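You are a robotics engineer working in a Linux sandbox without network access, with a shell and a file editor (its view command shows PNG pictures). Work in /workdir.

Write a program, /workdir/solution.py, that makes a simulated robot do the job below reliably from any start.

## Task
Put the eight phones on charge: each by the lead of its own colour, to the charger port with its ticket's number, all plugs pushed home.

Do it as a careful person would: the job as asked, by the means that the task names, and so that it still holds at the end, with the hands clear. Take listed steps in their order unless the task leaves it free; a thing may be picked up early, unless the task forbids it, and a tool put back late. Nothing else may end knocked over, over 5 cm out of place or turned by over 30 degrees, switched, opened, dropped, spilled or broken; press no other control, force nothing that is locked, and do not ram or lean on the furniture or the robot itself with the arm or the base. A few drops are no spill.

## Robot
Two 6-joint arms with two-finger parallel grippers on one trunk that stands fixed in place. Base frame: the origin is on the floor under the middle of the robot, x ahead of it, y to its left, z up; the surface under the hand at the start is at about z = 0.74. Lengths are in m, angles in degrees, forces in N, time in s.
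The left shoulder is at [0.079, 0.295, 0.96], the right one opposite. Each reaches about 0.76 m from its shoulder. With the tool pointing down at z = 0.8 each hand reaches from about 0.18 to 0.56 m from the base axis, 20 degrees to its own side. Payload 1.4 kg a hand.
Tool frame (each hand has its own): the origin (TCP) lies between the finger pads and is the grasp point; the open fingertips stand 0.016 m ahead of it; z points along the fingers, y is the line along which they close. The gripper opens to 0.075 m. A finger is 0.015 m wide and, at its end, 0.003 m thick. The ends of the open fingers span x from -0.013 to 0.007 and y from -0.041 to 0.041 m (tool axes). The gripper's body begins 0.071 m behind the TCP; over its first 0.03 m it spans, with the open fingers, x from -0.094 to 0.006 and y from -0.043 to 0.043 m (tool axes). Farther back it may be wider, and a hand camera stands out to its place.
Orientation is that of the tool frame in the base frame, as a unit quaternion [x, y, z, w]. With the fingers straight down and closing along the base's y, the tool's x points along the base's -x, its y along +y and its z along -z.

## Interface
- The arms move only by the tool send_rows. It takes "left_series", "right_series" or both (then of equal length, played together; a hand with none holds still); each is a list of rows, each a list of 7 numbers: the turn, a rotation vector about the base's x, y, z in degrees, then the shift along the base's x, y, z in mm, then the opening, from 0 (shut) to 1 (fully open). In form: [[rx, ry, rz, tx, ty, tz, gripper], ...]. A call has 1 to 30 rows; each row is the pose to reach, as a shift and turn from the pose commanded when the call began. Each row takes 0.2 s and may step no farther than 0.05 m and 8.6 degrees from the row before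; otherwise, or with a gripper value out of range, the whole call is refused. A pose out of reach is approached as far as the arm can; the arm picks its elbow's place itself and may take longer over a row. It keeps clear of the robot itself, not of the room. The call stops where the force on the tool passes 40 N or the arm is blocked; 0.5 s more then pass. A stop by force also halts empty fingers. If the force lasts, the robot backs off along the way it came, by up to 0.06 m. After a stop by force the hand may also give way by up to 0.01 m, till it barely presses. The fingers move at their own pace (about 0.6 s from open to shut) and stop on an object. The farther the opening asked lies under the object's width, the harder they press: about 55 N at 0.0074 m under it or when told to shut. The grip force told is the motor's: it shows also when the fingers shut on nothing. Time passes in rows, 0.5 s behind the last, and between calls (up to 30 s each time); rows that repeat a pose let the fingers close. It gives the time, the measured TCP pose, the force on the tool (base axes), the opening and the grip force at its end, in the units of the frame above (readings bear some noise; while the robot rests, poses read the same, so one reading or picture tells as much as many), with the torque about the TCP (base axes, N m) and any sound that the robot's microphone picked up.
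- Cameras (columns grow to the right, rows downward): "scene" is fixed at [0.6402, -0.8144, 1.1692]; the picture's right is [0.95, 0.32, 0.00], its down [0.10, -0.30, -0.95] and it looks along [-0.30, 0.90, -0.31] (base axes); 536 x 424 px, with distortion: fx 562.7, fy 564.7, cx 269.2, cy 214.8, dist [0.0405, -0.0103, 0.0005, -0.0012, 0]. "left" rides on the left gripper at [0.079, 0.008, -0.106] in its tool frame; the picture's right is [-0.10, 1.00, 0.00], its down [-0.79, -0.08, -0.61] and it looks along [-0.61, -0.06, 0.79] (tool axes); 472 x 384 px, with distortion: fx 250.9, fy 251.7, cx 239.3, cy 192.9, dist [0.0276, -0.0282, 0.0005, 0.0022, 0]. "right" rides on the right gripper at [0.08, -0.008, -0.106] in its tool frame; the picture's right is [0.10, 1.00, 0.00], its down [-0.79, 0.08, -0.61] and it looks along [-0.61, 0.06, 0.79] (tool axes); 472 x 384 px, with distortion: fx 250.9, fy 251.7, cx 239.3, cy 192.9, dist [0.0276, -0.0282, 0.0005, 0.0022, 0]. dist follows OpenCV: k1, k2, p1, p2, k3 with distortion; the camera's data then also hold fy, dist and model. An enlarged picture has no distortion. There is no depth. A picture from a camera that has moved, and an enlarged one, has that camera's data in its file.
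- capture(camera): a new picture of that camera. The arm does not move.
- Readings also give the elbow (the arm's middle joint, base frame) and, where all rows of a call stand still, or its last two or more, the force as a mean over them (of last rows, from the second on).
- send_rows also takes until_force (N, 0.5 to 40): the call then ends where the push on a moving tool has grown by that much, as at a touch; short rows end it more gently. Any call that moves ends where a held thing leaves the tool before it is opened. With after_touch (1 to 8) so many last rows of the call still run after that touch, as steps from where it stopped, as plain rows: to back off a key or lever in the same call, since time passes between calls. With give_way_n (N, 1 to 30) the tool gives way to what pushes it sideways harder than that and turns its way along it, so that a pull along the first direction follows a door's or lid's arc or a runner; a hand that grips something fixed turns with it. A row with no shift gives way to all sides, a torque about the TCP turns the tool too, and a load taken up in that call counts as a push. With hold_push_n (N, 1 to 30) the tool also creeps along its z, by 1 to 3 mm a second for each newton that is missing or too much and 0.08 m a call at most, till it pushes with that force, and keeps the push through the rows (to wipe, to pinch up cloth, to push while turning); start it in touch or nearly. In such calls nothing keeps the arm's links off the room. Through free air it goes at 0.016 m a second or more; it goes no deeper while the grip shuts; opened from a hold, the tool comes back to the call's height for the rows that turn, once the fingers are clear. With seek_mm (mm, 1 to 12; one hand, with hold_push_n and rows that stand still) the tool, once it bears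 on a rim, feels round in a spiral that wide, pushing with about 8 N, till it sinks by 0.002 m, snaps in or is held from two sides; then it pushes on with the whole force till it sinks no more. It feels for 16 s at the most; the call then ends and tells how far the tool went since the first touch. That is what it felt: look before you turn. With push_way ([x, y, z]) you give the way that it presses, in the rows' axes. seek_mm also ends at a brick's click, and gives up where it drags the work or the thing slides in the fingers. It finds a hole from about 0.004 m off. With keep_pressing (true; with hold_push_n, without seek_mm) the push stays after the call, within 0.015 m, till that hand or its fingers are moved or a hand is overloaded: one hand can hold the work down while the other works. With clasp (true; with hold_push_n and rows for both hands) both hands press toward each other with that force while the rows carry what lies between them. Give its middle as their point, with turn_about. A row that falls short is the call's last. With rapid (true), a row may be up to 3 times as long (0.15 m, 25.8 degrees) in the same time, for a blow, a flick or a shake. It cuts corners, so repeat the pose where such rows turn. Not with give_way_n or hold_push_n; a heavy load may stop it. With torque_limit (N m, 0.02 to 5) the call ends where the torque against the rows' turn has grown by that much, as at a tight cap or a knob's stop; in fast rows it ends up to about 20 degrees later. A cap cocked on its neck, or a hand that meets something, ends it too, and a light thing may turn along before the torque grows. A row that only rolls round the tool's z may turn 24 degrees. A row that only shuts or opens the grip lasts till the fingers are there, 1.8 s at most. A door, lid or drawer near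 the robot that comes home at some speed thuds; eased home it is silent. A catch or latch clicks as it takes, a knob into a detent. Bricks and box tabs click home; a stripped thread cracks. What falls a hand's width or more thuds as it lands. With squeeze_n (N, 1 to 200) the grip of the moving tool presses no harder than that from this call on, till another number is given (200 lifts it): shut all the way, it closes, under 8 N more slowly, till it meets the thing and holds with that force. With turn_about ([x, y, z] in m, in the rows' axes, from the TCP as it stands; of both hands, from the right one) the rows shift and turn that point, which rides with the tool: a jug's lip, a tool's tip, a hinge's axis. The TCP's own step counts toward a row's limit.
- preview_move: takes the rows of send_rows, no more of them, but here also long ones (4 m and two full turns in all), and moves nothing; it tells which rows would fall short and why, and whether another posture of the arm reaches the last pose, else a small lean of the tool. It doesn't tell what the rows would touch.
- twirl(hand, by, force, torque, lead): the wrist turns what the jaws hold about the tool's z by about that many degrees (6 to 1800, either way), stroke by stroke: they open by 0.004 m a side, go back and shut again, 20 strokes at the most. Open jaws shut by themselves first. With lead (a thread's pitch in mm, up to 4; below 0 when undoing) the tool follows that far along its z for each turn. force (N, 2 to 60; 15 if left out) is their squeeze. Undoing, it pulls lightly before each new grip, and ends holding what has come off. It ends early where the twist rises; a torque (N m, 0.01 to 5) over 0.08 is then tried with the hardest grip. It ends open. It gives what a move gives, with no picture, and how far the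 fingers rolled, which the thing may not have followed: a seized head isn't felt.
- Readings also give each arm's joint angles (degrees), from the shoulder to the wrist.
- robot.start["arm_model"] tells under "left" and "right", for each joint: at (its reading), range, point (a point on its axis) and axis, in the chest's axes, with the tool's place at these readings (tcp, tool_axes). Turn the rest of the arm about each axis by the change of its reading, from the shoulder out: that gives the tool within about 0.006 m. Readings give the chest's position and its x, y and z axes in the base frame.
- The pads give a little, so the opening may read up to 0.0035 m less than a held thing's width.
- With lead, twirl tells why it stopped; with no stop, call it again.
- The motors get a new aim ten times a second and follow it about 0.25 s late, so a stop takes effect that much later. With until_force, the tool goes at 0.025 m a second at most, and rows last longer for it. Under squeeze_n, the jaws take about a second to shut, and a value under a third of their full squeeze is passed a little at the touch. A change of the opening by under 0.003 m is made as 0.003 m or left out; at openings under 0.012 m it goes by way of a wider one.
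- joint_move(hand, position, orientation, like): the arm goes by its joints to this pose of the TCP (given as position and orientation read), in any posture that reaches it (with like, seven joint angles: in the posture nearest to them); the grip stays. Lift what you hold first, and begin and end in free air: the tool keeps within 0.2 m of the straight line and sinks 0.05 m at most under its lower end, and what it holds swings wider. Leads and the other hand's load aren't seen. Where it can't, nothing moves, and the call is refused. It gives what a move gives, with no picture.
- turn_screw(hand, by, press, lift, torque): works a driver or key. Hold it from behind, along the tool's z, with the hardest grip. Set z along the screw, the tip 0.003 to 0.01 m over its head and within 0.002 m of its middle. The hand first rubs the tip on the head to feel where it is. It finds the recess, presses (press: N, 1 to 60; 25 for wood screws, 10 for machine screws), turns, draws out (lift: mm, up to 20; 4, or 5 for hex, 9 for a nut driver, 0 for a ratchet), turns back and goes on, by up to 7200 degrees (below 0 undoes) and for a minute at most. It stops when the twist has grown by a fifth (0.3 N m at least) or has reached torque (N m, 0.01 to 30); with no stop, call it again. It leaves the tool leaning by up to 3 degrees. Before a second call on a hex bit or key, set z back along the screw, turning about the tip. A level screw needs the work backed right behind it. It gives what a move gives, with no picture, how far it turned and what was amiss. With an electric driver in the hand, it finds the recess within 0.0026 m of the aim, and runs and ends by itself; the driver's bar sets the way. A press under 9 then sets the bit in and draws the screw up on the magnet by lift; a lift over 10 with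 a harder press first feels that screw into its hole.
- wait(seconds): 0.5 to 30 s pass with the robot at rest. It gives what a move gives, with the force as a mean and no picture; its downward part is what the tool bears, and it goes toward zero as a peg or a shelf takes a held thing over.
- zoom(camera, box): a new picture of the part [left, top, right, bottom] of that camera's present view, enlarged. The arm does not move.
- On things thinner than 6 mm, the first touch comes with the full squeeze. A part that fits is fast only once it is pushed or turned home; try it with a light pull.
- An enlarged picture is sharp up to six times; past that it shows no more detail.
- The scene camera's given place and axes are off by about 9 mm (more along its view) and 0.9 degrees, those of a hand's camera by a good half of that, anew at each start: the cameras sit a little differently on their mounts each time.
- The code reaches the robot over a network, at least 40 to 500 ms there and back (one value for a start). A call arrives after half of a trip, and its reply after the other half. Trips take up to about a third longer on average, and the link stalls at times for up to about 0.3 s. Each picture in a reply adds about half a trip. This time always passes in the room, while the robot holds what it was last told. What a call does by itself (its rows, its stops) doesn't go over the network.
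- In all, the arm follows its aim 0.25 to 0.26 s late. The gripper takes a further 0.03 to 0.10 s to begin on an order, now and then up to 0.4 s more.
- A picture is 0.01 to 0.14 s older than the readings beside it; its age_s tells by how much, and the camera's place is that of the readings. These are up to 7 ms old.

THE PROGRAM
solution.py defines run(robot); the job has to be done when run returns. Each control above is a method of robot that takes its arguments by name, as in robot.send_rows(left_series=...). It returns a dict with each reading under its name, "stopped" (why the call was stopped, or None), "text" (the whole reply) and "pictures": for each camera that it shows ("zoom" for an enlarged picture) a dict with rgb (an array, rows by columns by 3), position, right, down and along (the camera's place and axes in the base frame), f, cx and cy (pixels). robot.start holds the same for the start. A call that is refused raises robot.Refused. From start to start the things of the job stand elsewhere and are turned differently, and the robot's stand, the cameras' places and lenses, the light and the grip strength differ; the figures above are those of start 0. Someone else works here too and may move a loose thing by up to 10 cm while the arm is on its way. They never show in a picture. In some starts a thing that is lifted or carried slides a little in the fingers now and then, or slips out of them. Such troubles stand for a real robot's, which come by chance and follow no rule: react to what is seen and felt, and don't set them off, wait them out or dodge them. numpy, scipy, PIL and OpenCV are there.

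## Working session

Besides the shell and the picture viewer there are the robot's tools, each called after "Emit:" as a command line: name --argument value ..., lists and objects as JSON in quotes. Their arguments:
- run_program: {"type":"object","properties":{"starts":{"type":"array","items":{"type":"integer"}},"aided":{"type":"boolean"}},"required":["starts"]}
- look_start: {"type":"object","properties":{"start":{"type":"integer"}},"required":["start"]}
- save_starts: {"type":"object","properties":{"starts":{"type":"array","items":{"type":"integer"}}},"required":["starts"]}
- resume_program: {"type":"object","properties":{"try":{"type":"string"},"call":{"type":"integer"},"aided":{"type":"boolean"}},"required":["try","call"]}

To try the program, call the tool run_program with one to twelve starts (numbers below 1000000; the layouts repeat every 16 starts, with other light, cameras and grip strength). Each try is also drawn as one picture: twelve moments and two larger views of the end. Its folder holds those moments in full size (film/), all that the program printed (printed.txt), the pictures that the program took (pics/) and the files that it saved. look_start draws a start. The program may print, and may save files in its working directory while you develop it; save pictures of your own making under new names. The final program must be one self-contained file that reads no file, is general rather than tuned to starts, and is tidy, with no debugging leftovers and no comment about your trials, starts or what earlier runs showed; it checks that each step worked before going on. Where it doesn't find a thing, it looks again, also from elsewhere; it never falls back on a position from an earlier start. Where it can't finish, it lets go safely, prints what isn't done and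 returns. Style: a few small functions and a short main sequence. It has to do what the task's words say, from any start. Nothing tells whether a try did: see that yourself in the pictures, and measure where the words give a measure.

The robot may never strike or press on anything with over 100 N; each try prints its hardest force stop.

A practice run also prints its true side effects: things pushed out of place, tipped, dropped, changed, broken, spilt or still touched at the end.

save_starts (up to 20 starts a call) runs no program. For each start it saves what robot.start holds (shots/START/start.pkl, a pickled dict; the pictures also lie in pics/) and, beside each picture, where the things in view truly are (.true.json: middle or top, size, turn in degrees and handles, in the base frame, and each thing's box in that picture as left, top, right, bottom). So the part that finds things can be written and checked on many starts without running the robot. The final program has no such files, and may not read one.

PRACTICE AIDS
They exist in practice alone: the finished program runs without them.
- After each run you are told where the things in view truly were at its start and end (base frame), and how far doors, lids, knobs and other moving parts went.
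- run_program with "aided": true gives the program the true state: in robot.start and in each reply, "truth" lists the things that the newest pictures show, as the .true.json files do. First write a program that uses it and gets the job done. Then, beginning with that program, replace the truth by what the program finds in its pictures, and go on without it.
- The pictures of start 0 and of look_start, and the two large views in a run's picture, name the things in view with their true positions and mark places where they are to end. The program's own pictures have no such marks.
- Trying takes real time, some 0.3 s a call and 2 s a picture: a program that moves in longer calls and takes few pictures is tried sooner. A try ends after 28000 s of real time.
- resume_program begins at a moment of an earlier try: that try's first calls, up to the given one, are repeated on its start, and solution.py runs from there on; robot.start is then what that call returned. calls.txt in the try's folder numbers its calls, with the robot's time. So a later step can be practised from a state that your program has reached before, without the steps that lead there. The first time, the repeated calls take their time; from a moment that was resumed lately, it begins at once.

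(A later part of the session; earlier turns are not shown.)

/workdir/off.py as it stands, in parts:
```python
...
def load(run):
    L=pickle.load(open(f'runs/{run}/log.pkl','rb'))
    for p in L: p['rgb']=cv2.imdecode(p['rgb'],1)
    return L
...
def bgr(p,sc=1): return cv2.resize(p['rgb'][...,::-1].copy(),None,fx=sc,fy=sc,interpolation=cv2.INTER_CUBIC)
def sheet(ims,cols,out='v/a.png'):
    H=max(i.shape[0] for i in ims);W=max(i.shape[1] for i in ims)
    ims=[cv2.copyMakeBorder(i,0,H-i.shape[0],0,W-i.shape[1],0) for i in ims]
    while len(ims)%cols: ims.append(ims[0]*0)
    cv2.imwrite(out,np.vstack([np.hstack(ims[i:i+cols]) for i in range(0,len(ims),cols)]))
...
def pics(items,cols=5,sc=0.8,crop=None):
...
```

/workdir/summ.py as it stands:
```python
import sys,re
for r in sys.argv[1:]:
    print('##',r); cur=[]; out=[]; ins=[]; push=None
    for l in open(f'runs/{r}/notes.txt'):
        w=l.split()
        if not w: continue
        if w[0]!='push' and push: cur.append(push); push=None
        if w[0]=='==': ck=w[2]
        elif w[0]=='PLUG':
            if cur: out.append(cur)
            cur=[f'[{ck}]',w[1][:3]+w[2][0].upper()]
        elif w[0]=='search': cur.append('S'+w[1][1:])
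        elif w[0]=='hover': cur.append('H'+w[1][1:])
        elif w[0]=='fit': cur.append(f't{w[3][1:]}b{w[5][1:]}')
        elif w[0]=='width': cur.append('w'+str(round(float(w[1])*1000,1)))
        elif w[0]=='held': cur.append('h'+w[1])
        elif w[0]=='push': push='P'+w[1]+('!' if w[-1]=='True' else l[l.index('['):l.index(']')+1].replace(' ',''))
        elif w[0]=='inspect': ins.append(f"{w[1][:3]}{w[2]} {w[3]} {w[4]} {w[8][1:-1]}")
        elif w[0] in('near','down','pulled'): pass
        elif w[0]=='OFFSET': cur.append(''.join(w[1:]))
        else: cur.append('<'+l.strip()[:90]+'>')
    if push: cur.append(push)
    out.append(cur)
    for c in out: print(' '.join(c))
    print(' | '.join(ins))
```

```bash
cd /workdir; python3 summ.py 014_start9 014_start12 014_start8 | sed 's/TROUBLE //g'
```

```text
## 014_start9
[32] bluW S.9 H.93 t.0b.01 w15.8 h0.95 (1.5,0) h0.92 P22!
[62] redW S.9 <[65] ["left hand out of reach, approached as far as the arm can: row 6 (row 6: the arm wou> H.87 t.0b.01 <[68] ["left hand out of reach, approached as far as the arm can: row 1 (row 1: the arm wou> <[71] ["left hand out of reach, approached as far as the arm can: row 1 (row 1: the arm wou> w0.0 <it has to be taken anew>
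[73] redW S.89 <[76] ["left hand out of reach, approached as far as the arm can: row 5 (row 5: the arm wou> H.88 t.0b.01 <[79] ["left hand out of reach, approached as far as the arm can: row 1 (row 1: the arm wou> <[82] ["left hand out of reach, approached as far as the arm can: row 1 (row 1: the arm wou> w0.0 <it has to be taken anew>
[84] redW S.9 <[87] ["left hand out of reach, approached as far as the arm can: row 5 (row 5: the arm wou> H.92 t.0b.01 <[90] ["left hand out of reach, approached as far as the arm can: row 1 (row 1: the arm wou> <[93] ["left hand out of reach, approached as far as the arm can: row 1 (row 1: the arm wou> w0.0 <it has to be taken anew>
[95] redW S.89 <[98] ["left hand out of reach, approached as far as the arm can: row 5 (row 5: the arm wou> H.9 t.0b.01 <[101] ["left hand out of reach, approached as far as the arm can: row 1 (row 1: the arm wo> <[104] ["left hand out of reach, approached as far as the arm can: row 1 (row 1: the arm wo> w0.0 <it has to be taken anew>
[106] yelW S.83 H.96 t.0b.0 w15.8 h0.95 (0,-1.5) h0.92 P17!
[133] greW S.9 H.93 t.0b.2 w15.8 h0.97 (0,2.5) h0.95 P22!
[162] pinW S.9 H.93 t.0b.01 w15.8 h0.91 (0,-2.5) h0.91 P26[-1.6,3.5,2.0] h0.9 P22!
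[209] whiW S.87 H.89 t.0b.15 w15.8 h0.77 (-1.5,0) h0.91 P20!
[237] purW S.87 H.92 t.0b.03 w15.8 h0.92 (-2.5,0) h0.91 P13[-5.2,-6.1,1.0] h0.89 P20!
[279] oraW S.88 H.93 t.0b.0 w15.8 h1.0 <[291] ["right hand out of reach, approached as far as the arm can: row 1 (row 1: the arm w> (2.5,0) h1.0 P26[-1.7,-3.2,2.1] h0.99 P20!
[325] redS S.87 <[329] ["left hand out of reach, approached as far as the arm can: row 6 (row 6: the arm wo> H.88 t.0b.0 <[332] ["left hand out of reach, approached as far as the arm can: row 1 (row 1: the arm wo> <[335] ["left hand out of reach, approached as far as the arm can: row 1 (row 1: the arm wo> w0.0 <it has to be taken anew>
[337] redS S.86 <[340] ["left hand out of reach, approached as far as the arm can: row 5 (row 5: the arm wo> H.86 t.0b.0 <[343] ["left hand out of reach, approached as far as the arm can: row 1 (row 1: the arm wo> <[346] ["left hand out of reach, approached as far as the arm can: row 1 (row 1: the arm wo> w0.0 <it has to be taken anew>
[348] redS S.87 <[351] ["left hand out of reach, approached as far as the arm can: row 5 (row 5: the arm wo> H.88 t.0b.0 <[354] ["left hand out of reach, approached as far as the arm can: row 1 (row 1: the arm wo> <[357] ["left hand out of reach, approached as far as the arm can: row 1 (row 1: the arm wo> w0.0 <it has to be taken anew>
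[359] redS S.85 <[362] ["left hand out of reach, approached as far as the arm can: row 6 (row 6: the arm wo> H.86 t.0b.0 <[365] ["left hand out of reach, approached as far as the arm can: row 1 (row 1: the arm wo> <[368] ["left hand out of reach, approached as far as the arm can: row 1 (row 1: the arm wo> w0.0 <it has to be taken anew>
[370] yelS S.72 H.93 t.0b.01 w11.5 h0.91 (0,-1.5) h0.91 P24[-2.0,-1.6,0.7] <[398] ['stopped in row 4 (left hand): the arm was blocked; the commanded pose is now the m> h0.74 P20!
[416] oraS S.87 H.8 t.04b.0 w11.9 h0.81 (2.5,0) h0.91 P26[1.6,-4.1,2.3] h0.96 P20!
[463] pinS S.73 H.91 t.0b.19 w11.5 h0.81 (0,-2.5) h0.94 P26[0.5,4.5,1.0] h0.94 P20!
[510] greS S.42 S.51 S.51 S.44 S.81 H.83 t.0b.37 w11.9 h0.68 <[530] ['stopped in row 13 (left hand): the held thing left the tool; the commanded pose is> <stopped in row 13 (left hand): the held thing left the tool; the commanded pose is>
[531] greS S.84 H.84 t.0b.0 w12.2 <putdown [0.0, 0.0, 75.0] [-86.6, 13.6, 4.2] 0> <it has to be taken anew>
[545] greS S.88 H.85 t.0b.01 w0.0 <it has to be taken anew>
[556] greS S.82 H.89 t.0b.0 w0.0 <it has to be taken anew>
[567] purS S.85 H.89 t.0b.0 w11.9 h1.0 (-2.5,0) h0.95 P22!
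[597] whiS S.82 H.89 t.0b.0 w11.5 h0.93 (-1.5,0) h0.88 P24!
[628] bluS S.84 H.89 t.0b.0 w11.9 h0.91 (1.5,0) h0.87 P22!
bluW 1.0 1.0 0.2 | reds 0.18 0.05 -9.5 | redW 0.26 0.0 -0.5 | yels 0.84 1.0 -0.3 | yelW 0.83 0.77 -2.0 | blus 0.82 1.0 -0.7 | greW 1.0 0.99 -0.9 | whis 0.67 1.0 0.6 | pinW 1.0 1.0 -1.1 | gres 0.17 0.05 -9.1 | whiW 0.91 0.95 0.4 | pins 0.78 1.0 -0.6 | purW 1.0 1.0 0.4 | oras 0.8 0.99 0.1 | oraW 1.0 0.99 -1.2 | purs 0.76 1.0 0.1
## 014_start12
[30] bluW S.9 H.93 t.0b.0 w15.7 h0.9 (-1.5,0) h0.92 P20!
[59] redW S.87 H.9 t.0b.0 w15.7 h0.93 (0,-1.5) h0.94 P22!
[88] yelW S.89 H.95 t.0b.0 w15.7 h0.92 (1.5,0) h0.91 P20!
[116] greW S.87 H.93 t.0b.0 w15.7 h0.9 (0,-2.5) h0.91 P20!
[144] pinW S.91 H.93 t.0b.0 w15.7 h0.83 (2.5,0) h0.9 P22[-2.6,6.5,2.0] h0.91 P20!
[188] whiW S.89 H.9 t.0b.0 w15.7 h0.96 (0,2.5) h0.96 P20!
[217] purW S.9 H.93 t.0b.0 w15.7 h0.85 (0,1.5) h0.92 P22!
[246] oraW S.89 H.9 t.0b.01 w15.7 h0.96 (-2.5,0) h0.93 P26[-1.8,-4.1,2.4] h0.93 P22!
[293] redS S.81 H.78 t.0b.49 w11.5 h0.7 (0,-1.5) h0.89 P20!
[322] yelS S.5 S.56 S.5 S.86 <[331] ["left hand out of reach, approached as far as the arm can: row 7 (row 7: the arm wo> H.89 t.0b.0 <[334] ["left hand out of reach, approached as far as the arm can: row 1 (row 1: the arm wo> <[337] ["left hand out of reach, approached as far as the arm can: row 1 (row 1: the arm wo> w0.0 <it has to be taken anew>
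[339] yelS S.53 S.62 S.49 S.84 <[348] ["left hand out of reach, approached as far as the arm can: row 5 (row 5: the arm wo> H.87 t.0b.0 <[351] ["left hand out of reach, approached as far as the arm can: row 1 (row 1: the arm wo> <[354] ["left hand out of reach, approached as far as the arm can: row 1 (row 1: the arm wo> w0.0 <it has to be taken anew>
[356] yelS S.48 S.62 S.5 S.85 <[365] ["left hand out of reach, approached as far as the arm can: row 6 (row 6: the arm wo> H.9 t.0b.0 <[368] ["left hand out of reach, approached as far as the arm can: row 1 (row 1: the arm wo> <[371] ["left hand out of reach, approached as far as the arm can: row 1 (row 1: the arm wo> w0.0 <it has to be taken anew>
[373] yelS S.55 S.61 S.49 S.85 <[382] ["left hand out of reach, approached as far as the arm can: row 6 (row 6: the arm wo> H.87 t.0b.0 <[385] ["left hand out of reach, approached as far as the arm can: row 1 (row 1: the arm wo> <[388] ["left hand out of reach, approached as far as the arm can: row 1 (row 1: the arm wo> w0.0 <it has to be taken anew>
[390] oraS S.85 H.7 t.23b.08 w11.5 h1.0 (-2.5,0) h0.95 P26[0.3,-4.9,0.6] h0.95 P22!
[438] pinS S.85 H.93 t.0b.02 w11.9 h0.73 (2.5,0) h0.89 P26[-1.0,0.6,1.8] h0.86 P17!
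[485] greS S.87 H.93 t.0b.0 w11.9 h0.88 (0,-2.5) h0.88 P20!
[514] purS S.69 H.93 t.0b.01 w11.5 h0.8 (0,1.5) h0.83 P24[3.3,-2.2,2.8] <[543] ['stopped in row 4 (right hand): the arm was blocked; the commanded pose is now the > h0.92 P26[3.5,-2.1,4.2] h0.91 P26[3.0,-2.2,4.1] <putdown [0.0, 0.0, 0.0] [-107.0, -275.0, 4.2] 0> <it didn't go home>
[584] purS S.89 H.9 t.0b.0 w11.5 h0.88 h0.93 P22!
[613] whiS S.85 H.89 t.0b.0 w11.9 h0.86 (0,2.5) h0.86 P26[0.2,3.3,4.9] h0.87 P20!
[660] bluS S.51 S.59 H.32 <it has moved>
[668] bluS S.53 S.55 S.47 S.45 S.56 H.32 <it has moved>
[682] bluS S.57 H.33 <it has moved>
[688] bluS S.57 H.32 <it has moved>
bluW 1.0 1.0 0.1 | reds 0.78 1.0 0.2 | redW 0.97 0.98 0.3 | yels 0.23 0.1 -4.1 | yelW 1.0 1.0 0.5 | blus 0.17 0.08 -9.0 | greW 1.0 0.99 0.1 | whis 0.67 1.0 0.6 | pinW 1.0 1.0 0.5 | gres 0.74 1.0 0.2 | whiW 1.0 1.0 0.5 | pins 0.69 1.0 0.5 | purW 1.0 1.0 0.9 | oras 0.84 0.99 0.7 | oraW 0.84 0.97 1.3 | purs 0.8 0.96 1.0
## 014_start8
[30] bluW S.89 H.94 t.0b.0 w15.7 h0.88 (2.5,0) h0.84 P24[-4.0,0.2,1.9] <[59] ['stopped in row 4 (left hand): the arm was blocked; the commanded pose is now the me> h0.89 P22!
[78] redW S.87 H.91 t.0b.01 w15.9 h0.93 (0,2.5) h0.95 P22!
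[107] yelW S.87 H.93 t.0b.0 w15.7 h0.91 (0,-2.5) h0.92 P26[-2.6,2.1,0.3] h0.92 P20!
[153] greW S.0 S.0 S.56 H.79 t.05b.11 w15.7 h0.76 (0,1.5) h0.88 P20!
[185] pinW S.91 H.93 t.0b.06 w15.7 h0.89 (0,-1.5) h0.9 P26[-2.7,4.5,0.8] h0.89 P20!
[231] whiW S.85 H.89 t.0b.0 w15.7 h0.9 (-2.5,0) h0.88 P20[2.0,-6.0,2.9] h0.88 P26[3.2,-2.7,4.6] h0.88 P26[3.9,-3.8,4.8] <putdown [0.0, 0.0, 0.0] [-57.0, -133.0, 4.8] 0> <it didn't go home>
[298] whiW S.9 H.89 t.0b.0 w15.7 h0.91 h0.87 P20!
[326] purW S.87 H.91 t.0b.0 w15.7 h0.99 <[338] ["right hand out of reach, approached as far as the arm can: row 3 (row 3: the arm w> (-1.5,0) h0.96 P20!
[354] oraW S.88 H.94 t.0b.0 w15.7 h0.98 (1.5,0) h0.96 P26[-2.7,-0.0,2.8] h0.95 P20!
[400] redS S.88 H.9 t.0b.0 w11.6 h0.92 (0,2.5) h0.93 P22!
[430] yelS S.69 H.67 t.45b.35 <COVERED pink>
[436] pinS S.85 H.92 t.0b.0 w11.9 h0.89 (0,-1.5) h0.89 P26[0.1,-4.8,0.0] h0.91 P20!
[483] yelS S.9 H.9 t.0b.0 w11.6 h0.88 (0,-2.5) h0.92 P26[-0.4,2.7,0.3] <[513] ['stopped in row 13 (left hand): the force on the tool passed its limit at 48 N (the> <putdown [0.0, 0.0, 0.0] [-97.0, 93.0, 4.2] 0> <stopped in row 13 (left hand): the force on the tool passed its limit at 48 N (the>
[516] yelS S.69 H.5 t.09b.03 <COVERED green>
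[522] greS S.87 H.89 t.0b.0 w11.9 h0.77 <[534] ['heard: pop']> (0,1.5) h0.98 P26[2.6,5.4,5.2] h0.96 P20!
[568] yelS S.78 H.71 t.0b.16 w7.6 <putdown [0.0, 0.0, 0.0] [-77.0, 83.0, 4.2] -40> <it has to be taken anew>
[581] yelS S.87 H.75 t.0b.0 w7.3 <putdown [0.0, 0.0, 0.0] [-77.0, 113.0, 4.2] 40> <it has to be taken anew>
[594] yelS S.87 H.83 t.0b.0 w7.6 <putdown [0.0, 0.0, 0.0] [-77.0, 63.0, 4.2] -40> <it has to be taken anew>
[607] oraS S.83 H.85 t.0b.56 w11.6 h0.88 (1.5,0) h0.95 P26[0.6,-0.3,3.3] h0.99 P20!
[654] purS S.88 H.89 t.0b.0 w11.6 h1.0 (-1.5,0) h0.97 P22!
[683] whiS S.71 H.62 t.0b.0 w0.0 <it has to be taken anew>
[694] whiS S.66 S.67 S.67 S.62 S.7 H.87 t.0b.0 w11.6 h0.92 h0.89 P22!
[732] bluS S.78 H.87 t.0b.57 w0.0 <it has to be taken anew>
[743] bluS S.76 H.89 t.0b.0 w11.6 h0.85 h0.89 P20!
bluW 0.81 1.0 -3.5 | reds 0.15 0.77 -1.9 | redW 0.98 0.97 0.4 | yels 0.22 0.1 -4.2 | yelW 0.23 0.0 -0.8 | blus 0.8 1.0 0.2 | greW 0.96 0.98 0.0 | whis 0.69 1.0 0.4 | pinW 0.87 0.81 0.4 | gres 0.78 1.0 0.4 | whiW 0.99 0.99 0.8 | pins 0.69 1.0 0.2 | purW 1.0 1.0 -0.3 | oras 0.92 0.99 0.7 | oraW 1.0 0.99 0.1 | purs 0.96 1.0 0.8
```

```bash
cd /workdir; python3 - <<'E'
exec(open('off.py').read())
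ims=[]
for r in ('014_start9','014_start12','014_start8'):
    ims+=[bgr(p,1.3)[::-1,::-1][150:].copy() for p in load(r) if p['tag']=='end']
sheet(ims[::2]+ims[1::2],3)
E
```

```text
(no output)
```

View /workdir/v/a.png

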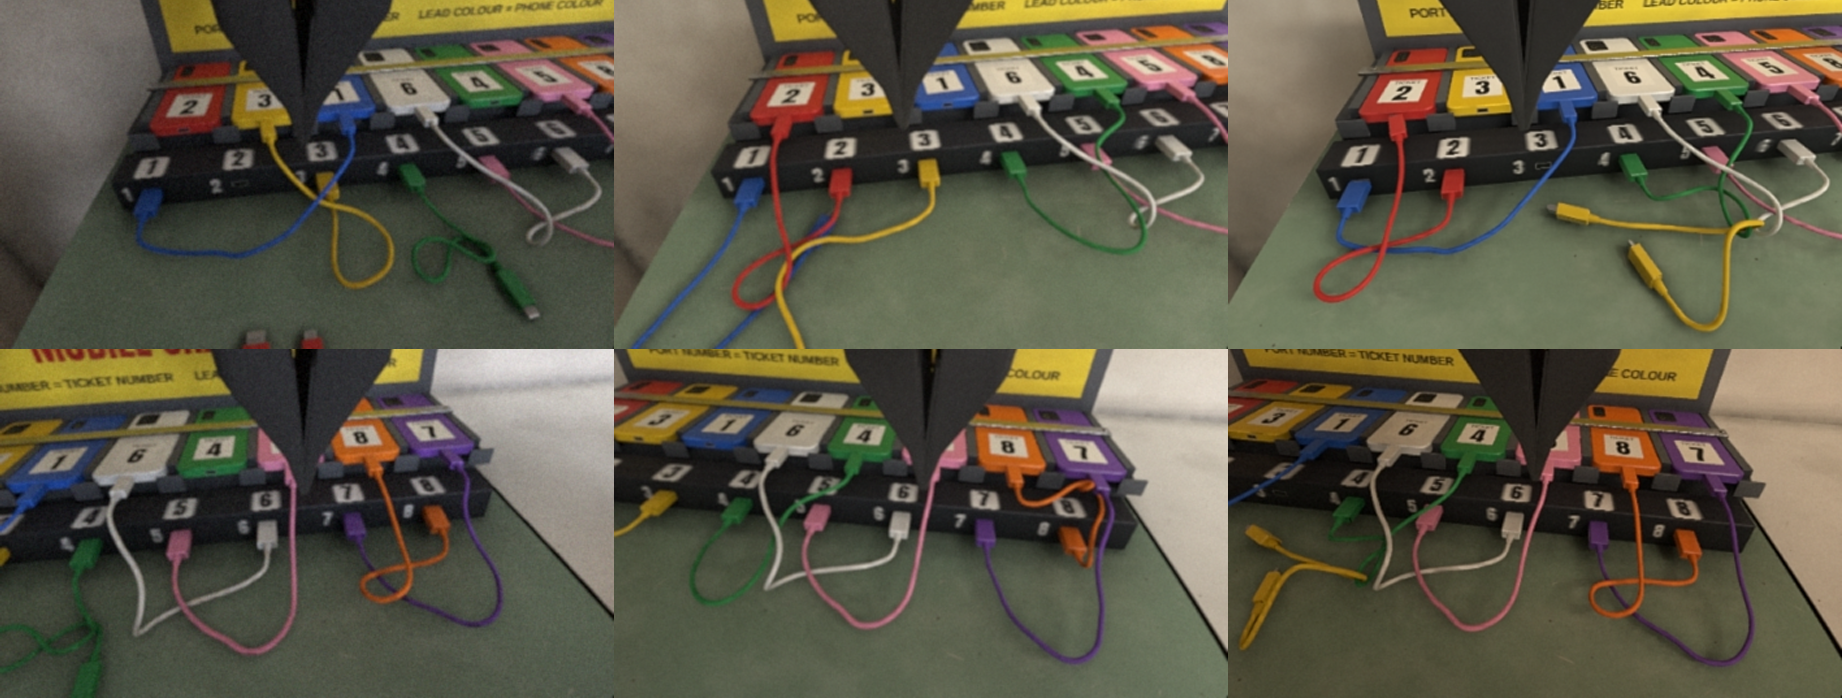

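```bash
cd /workdir; grep -m2 "out of reach" runs/014_start9/notes.txt | cut -c1-700; grep -m1 -A0 "291\]" runs/014_start9/notes.txt | cut -c1-500; grep -B14 -A3 "513\]" runs/014_start8/notes.txt | cut -c1-330; grep -h pulled runs/014*/notes.txt | cut -c1-70 | head -8; python3 - <<'E'
exec(open('off.py').read())
L=load('014_start12'); a=[p['n'] for p in L if p['tag']=='table' and p['n']<332]
L=load('014_start8'); b=[p['n'] for p in L if p['tag']=='table' and (p['n']<190 or 400<p['n']<575)]
print(a,b)
pics([('014_start12',a[:5]+a[8:10]+a[12:13]),('014_start8',[b[i] for i in (0,2,3,6,7,8,10,11,13)] )],cols=4,sc=0.95,crop=(0,130,472,384))
E
```

```text
   [65] ["left hand out of reach, approached as far as the arm can: row 6 (row 6: the arm would meet the robot's body; short by 0.022 m and 0.0 degrees)"]
   [68] ["left hand out of reach, approached as far as the arm can: row 1 (row 1: the arm would meet the robot's body; short by 0.011 m and 0.0 degrees)"]
   [291] ["right hand out of reach, approached as far as the arm can: row 1 (row 1: the arm would meet the robot's body; short by 0.006 m and 0.0 degrees)"]
 OFFSET (0, -2.5)
  held 0.92 [-0.0, -0.3, -0.1] [-1.6, 0.0, 0.7] tip [-15.1, -0.2, -4.8]
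  near 4 [-0.1, -0.0, 0.1] [-17.6, -0.7, -3.5]
  near 4 [-0.1, 0.0, 0.3] [-9.7, 0.6, -1.6]
  push 0 [-7.0, 0.0, -3.5] [-3.1, 0.8, 0.7] False
  push 2 [-7.1, 0.6, -3.5] [-1.4, -0.0, -0.6] False
  push 5 [-6.0, 1.1, -3.0] [-5.0, -0.6, 0.3] False
  push 9 [-5.0, 2.0, -2.4] [-11.0, -0.2, -0.4] False
  push 13 [-3.5, 1.8, -1.3] [-9.4, -1.4, 0.6] False
  push 17 [-3.1, 1.5, -1.4] [-14.5, 0.4, -1.1] False
  push 20 [-2.0, 2.6, -1.0] [-16.7, -0.9, 0.6] False
  push 22 [-1.8, 2.4, -0.3] [-15.9, -0.7, -0.1] False
  push 24 [-0.9, 2.1, 0.1] [-18.5, -1.0, 0.6] False
  push 26 [-0.4, 2.7, 0.3] [-22.4, 0.1, -0.3] False
   [513] ['stopped in row 13 (left hand): the force on the tool passed its limit at 48 N (the readings are from after the stop); the commanded pose is now the measured one']
 putdown [0.0, 0.0, 0.0] [-97.0, 93.0, 4.2] 0
 TROUBLE stopped in row 13 (left hand): the force on the tool passed its limit at 48 N (the readings are from after the stop); the commanded pose is now the measured one
== checkpoint 516 next
  pulled [-34.6, -0.9, -0.3] [ 1.6 -1.1 -0.1]
  pulled [-35.0, 1.9, -0.9] [-0.2 -0.5  0.2]
  pulled [-33.4, 0.3, -0.4] [ 1.9  1.  -0.4]
  pulled [-34.3, 0.1, -3.1] [ 1.2  0.5 -0.7]
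  pulled [-24.2, 0.8, 2.2] [ 1.8 -0.3 -0.8]
  pulled [-37.2, -0.2, -1.0] [-0.3 -0.3 -1.2]
  pulled [-38.6, -0.5, -1.2] [ 1.1  0.1 -0.6]
  pulled [-34.6, -0.9, -3.8] [ 1.8 -0.7 -1.1]
[33, 61, 90, 118, 146, 191, 219, 248, 296, 324, 326, 328, 330] [33, 80, 109, 155, 157, 159, 187, 403, 432, 438, 486, 518, 524, 570]
```

View /workdir/v/a.png

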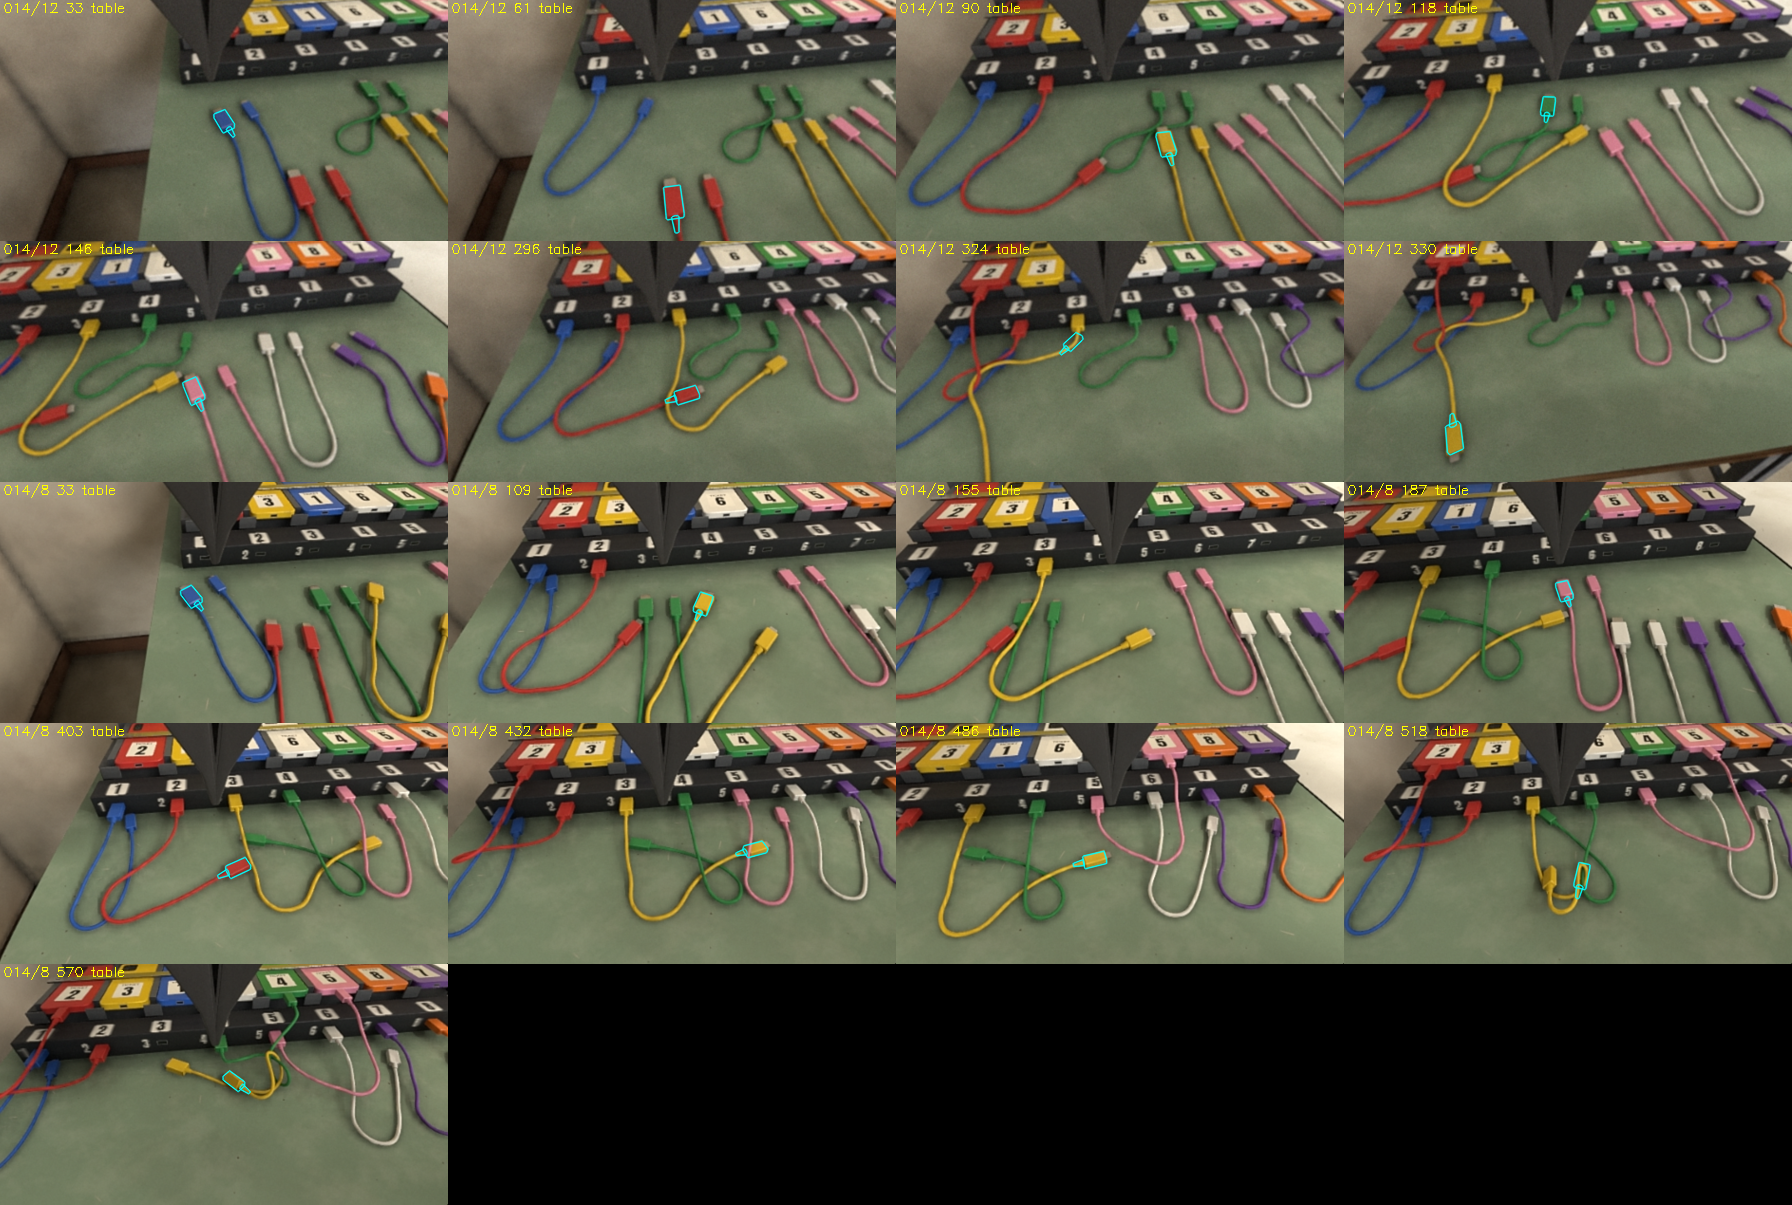

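```bash
cd /workdir; python3 - <<'E'
exec(open('off.py').read())
def ns(r,lo,hi,tags): return [p['n'] for p in load(r) if lo<=p['n']<hi and p['tag'] in tags and ('lead' in p) and (p.get('box') or p['tag']=='table')]
a=ns('014_start9',518,567,('table','hover','shut')); print(a)
b=ns('014_start8',683,694,('table','hover'))+ns('014_start8',732,743,('table','hover'))
c=ns('014_start12',660,668,('table','hover'))[-2:]
i9=[p['n'] for p in load('014_start9') if p['tag']=='inspect' and p.get('box')][1:3]
i8=[p['n'] for p in load('014_start8') if p['tag']=='inspect' and p.get('box')][:1]
pics([('014_start9',a+i9),('014_start8',b+i8),('014_start12',c)],cols=6,sc=0.66)
E
```

```text
[518, 520, 523, 529, 533, 536, 547, 550, 558, 561]
```

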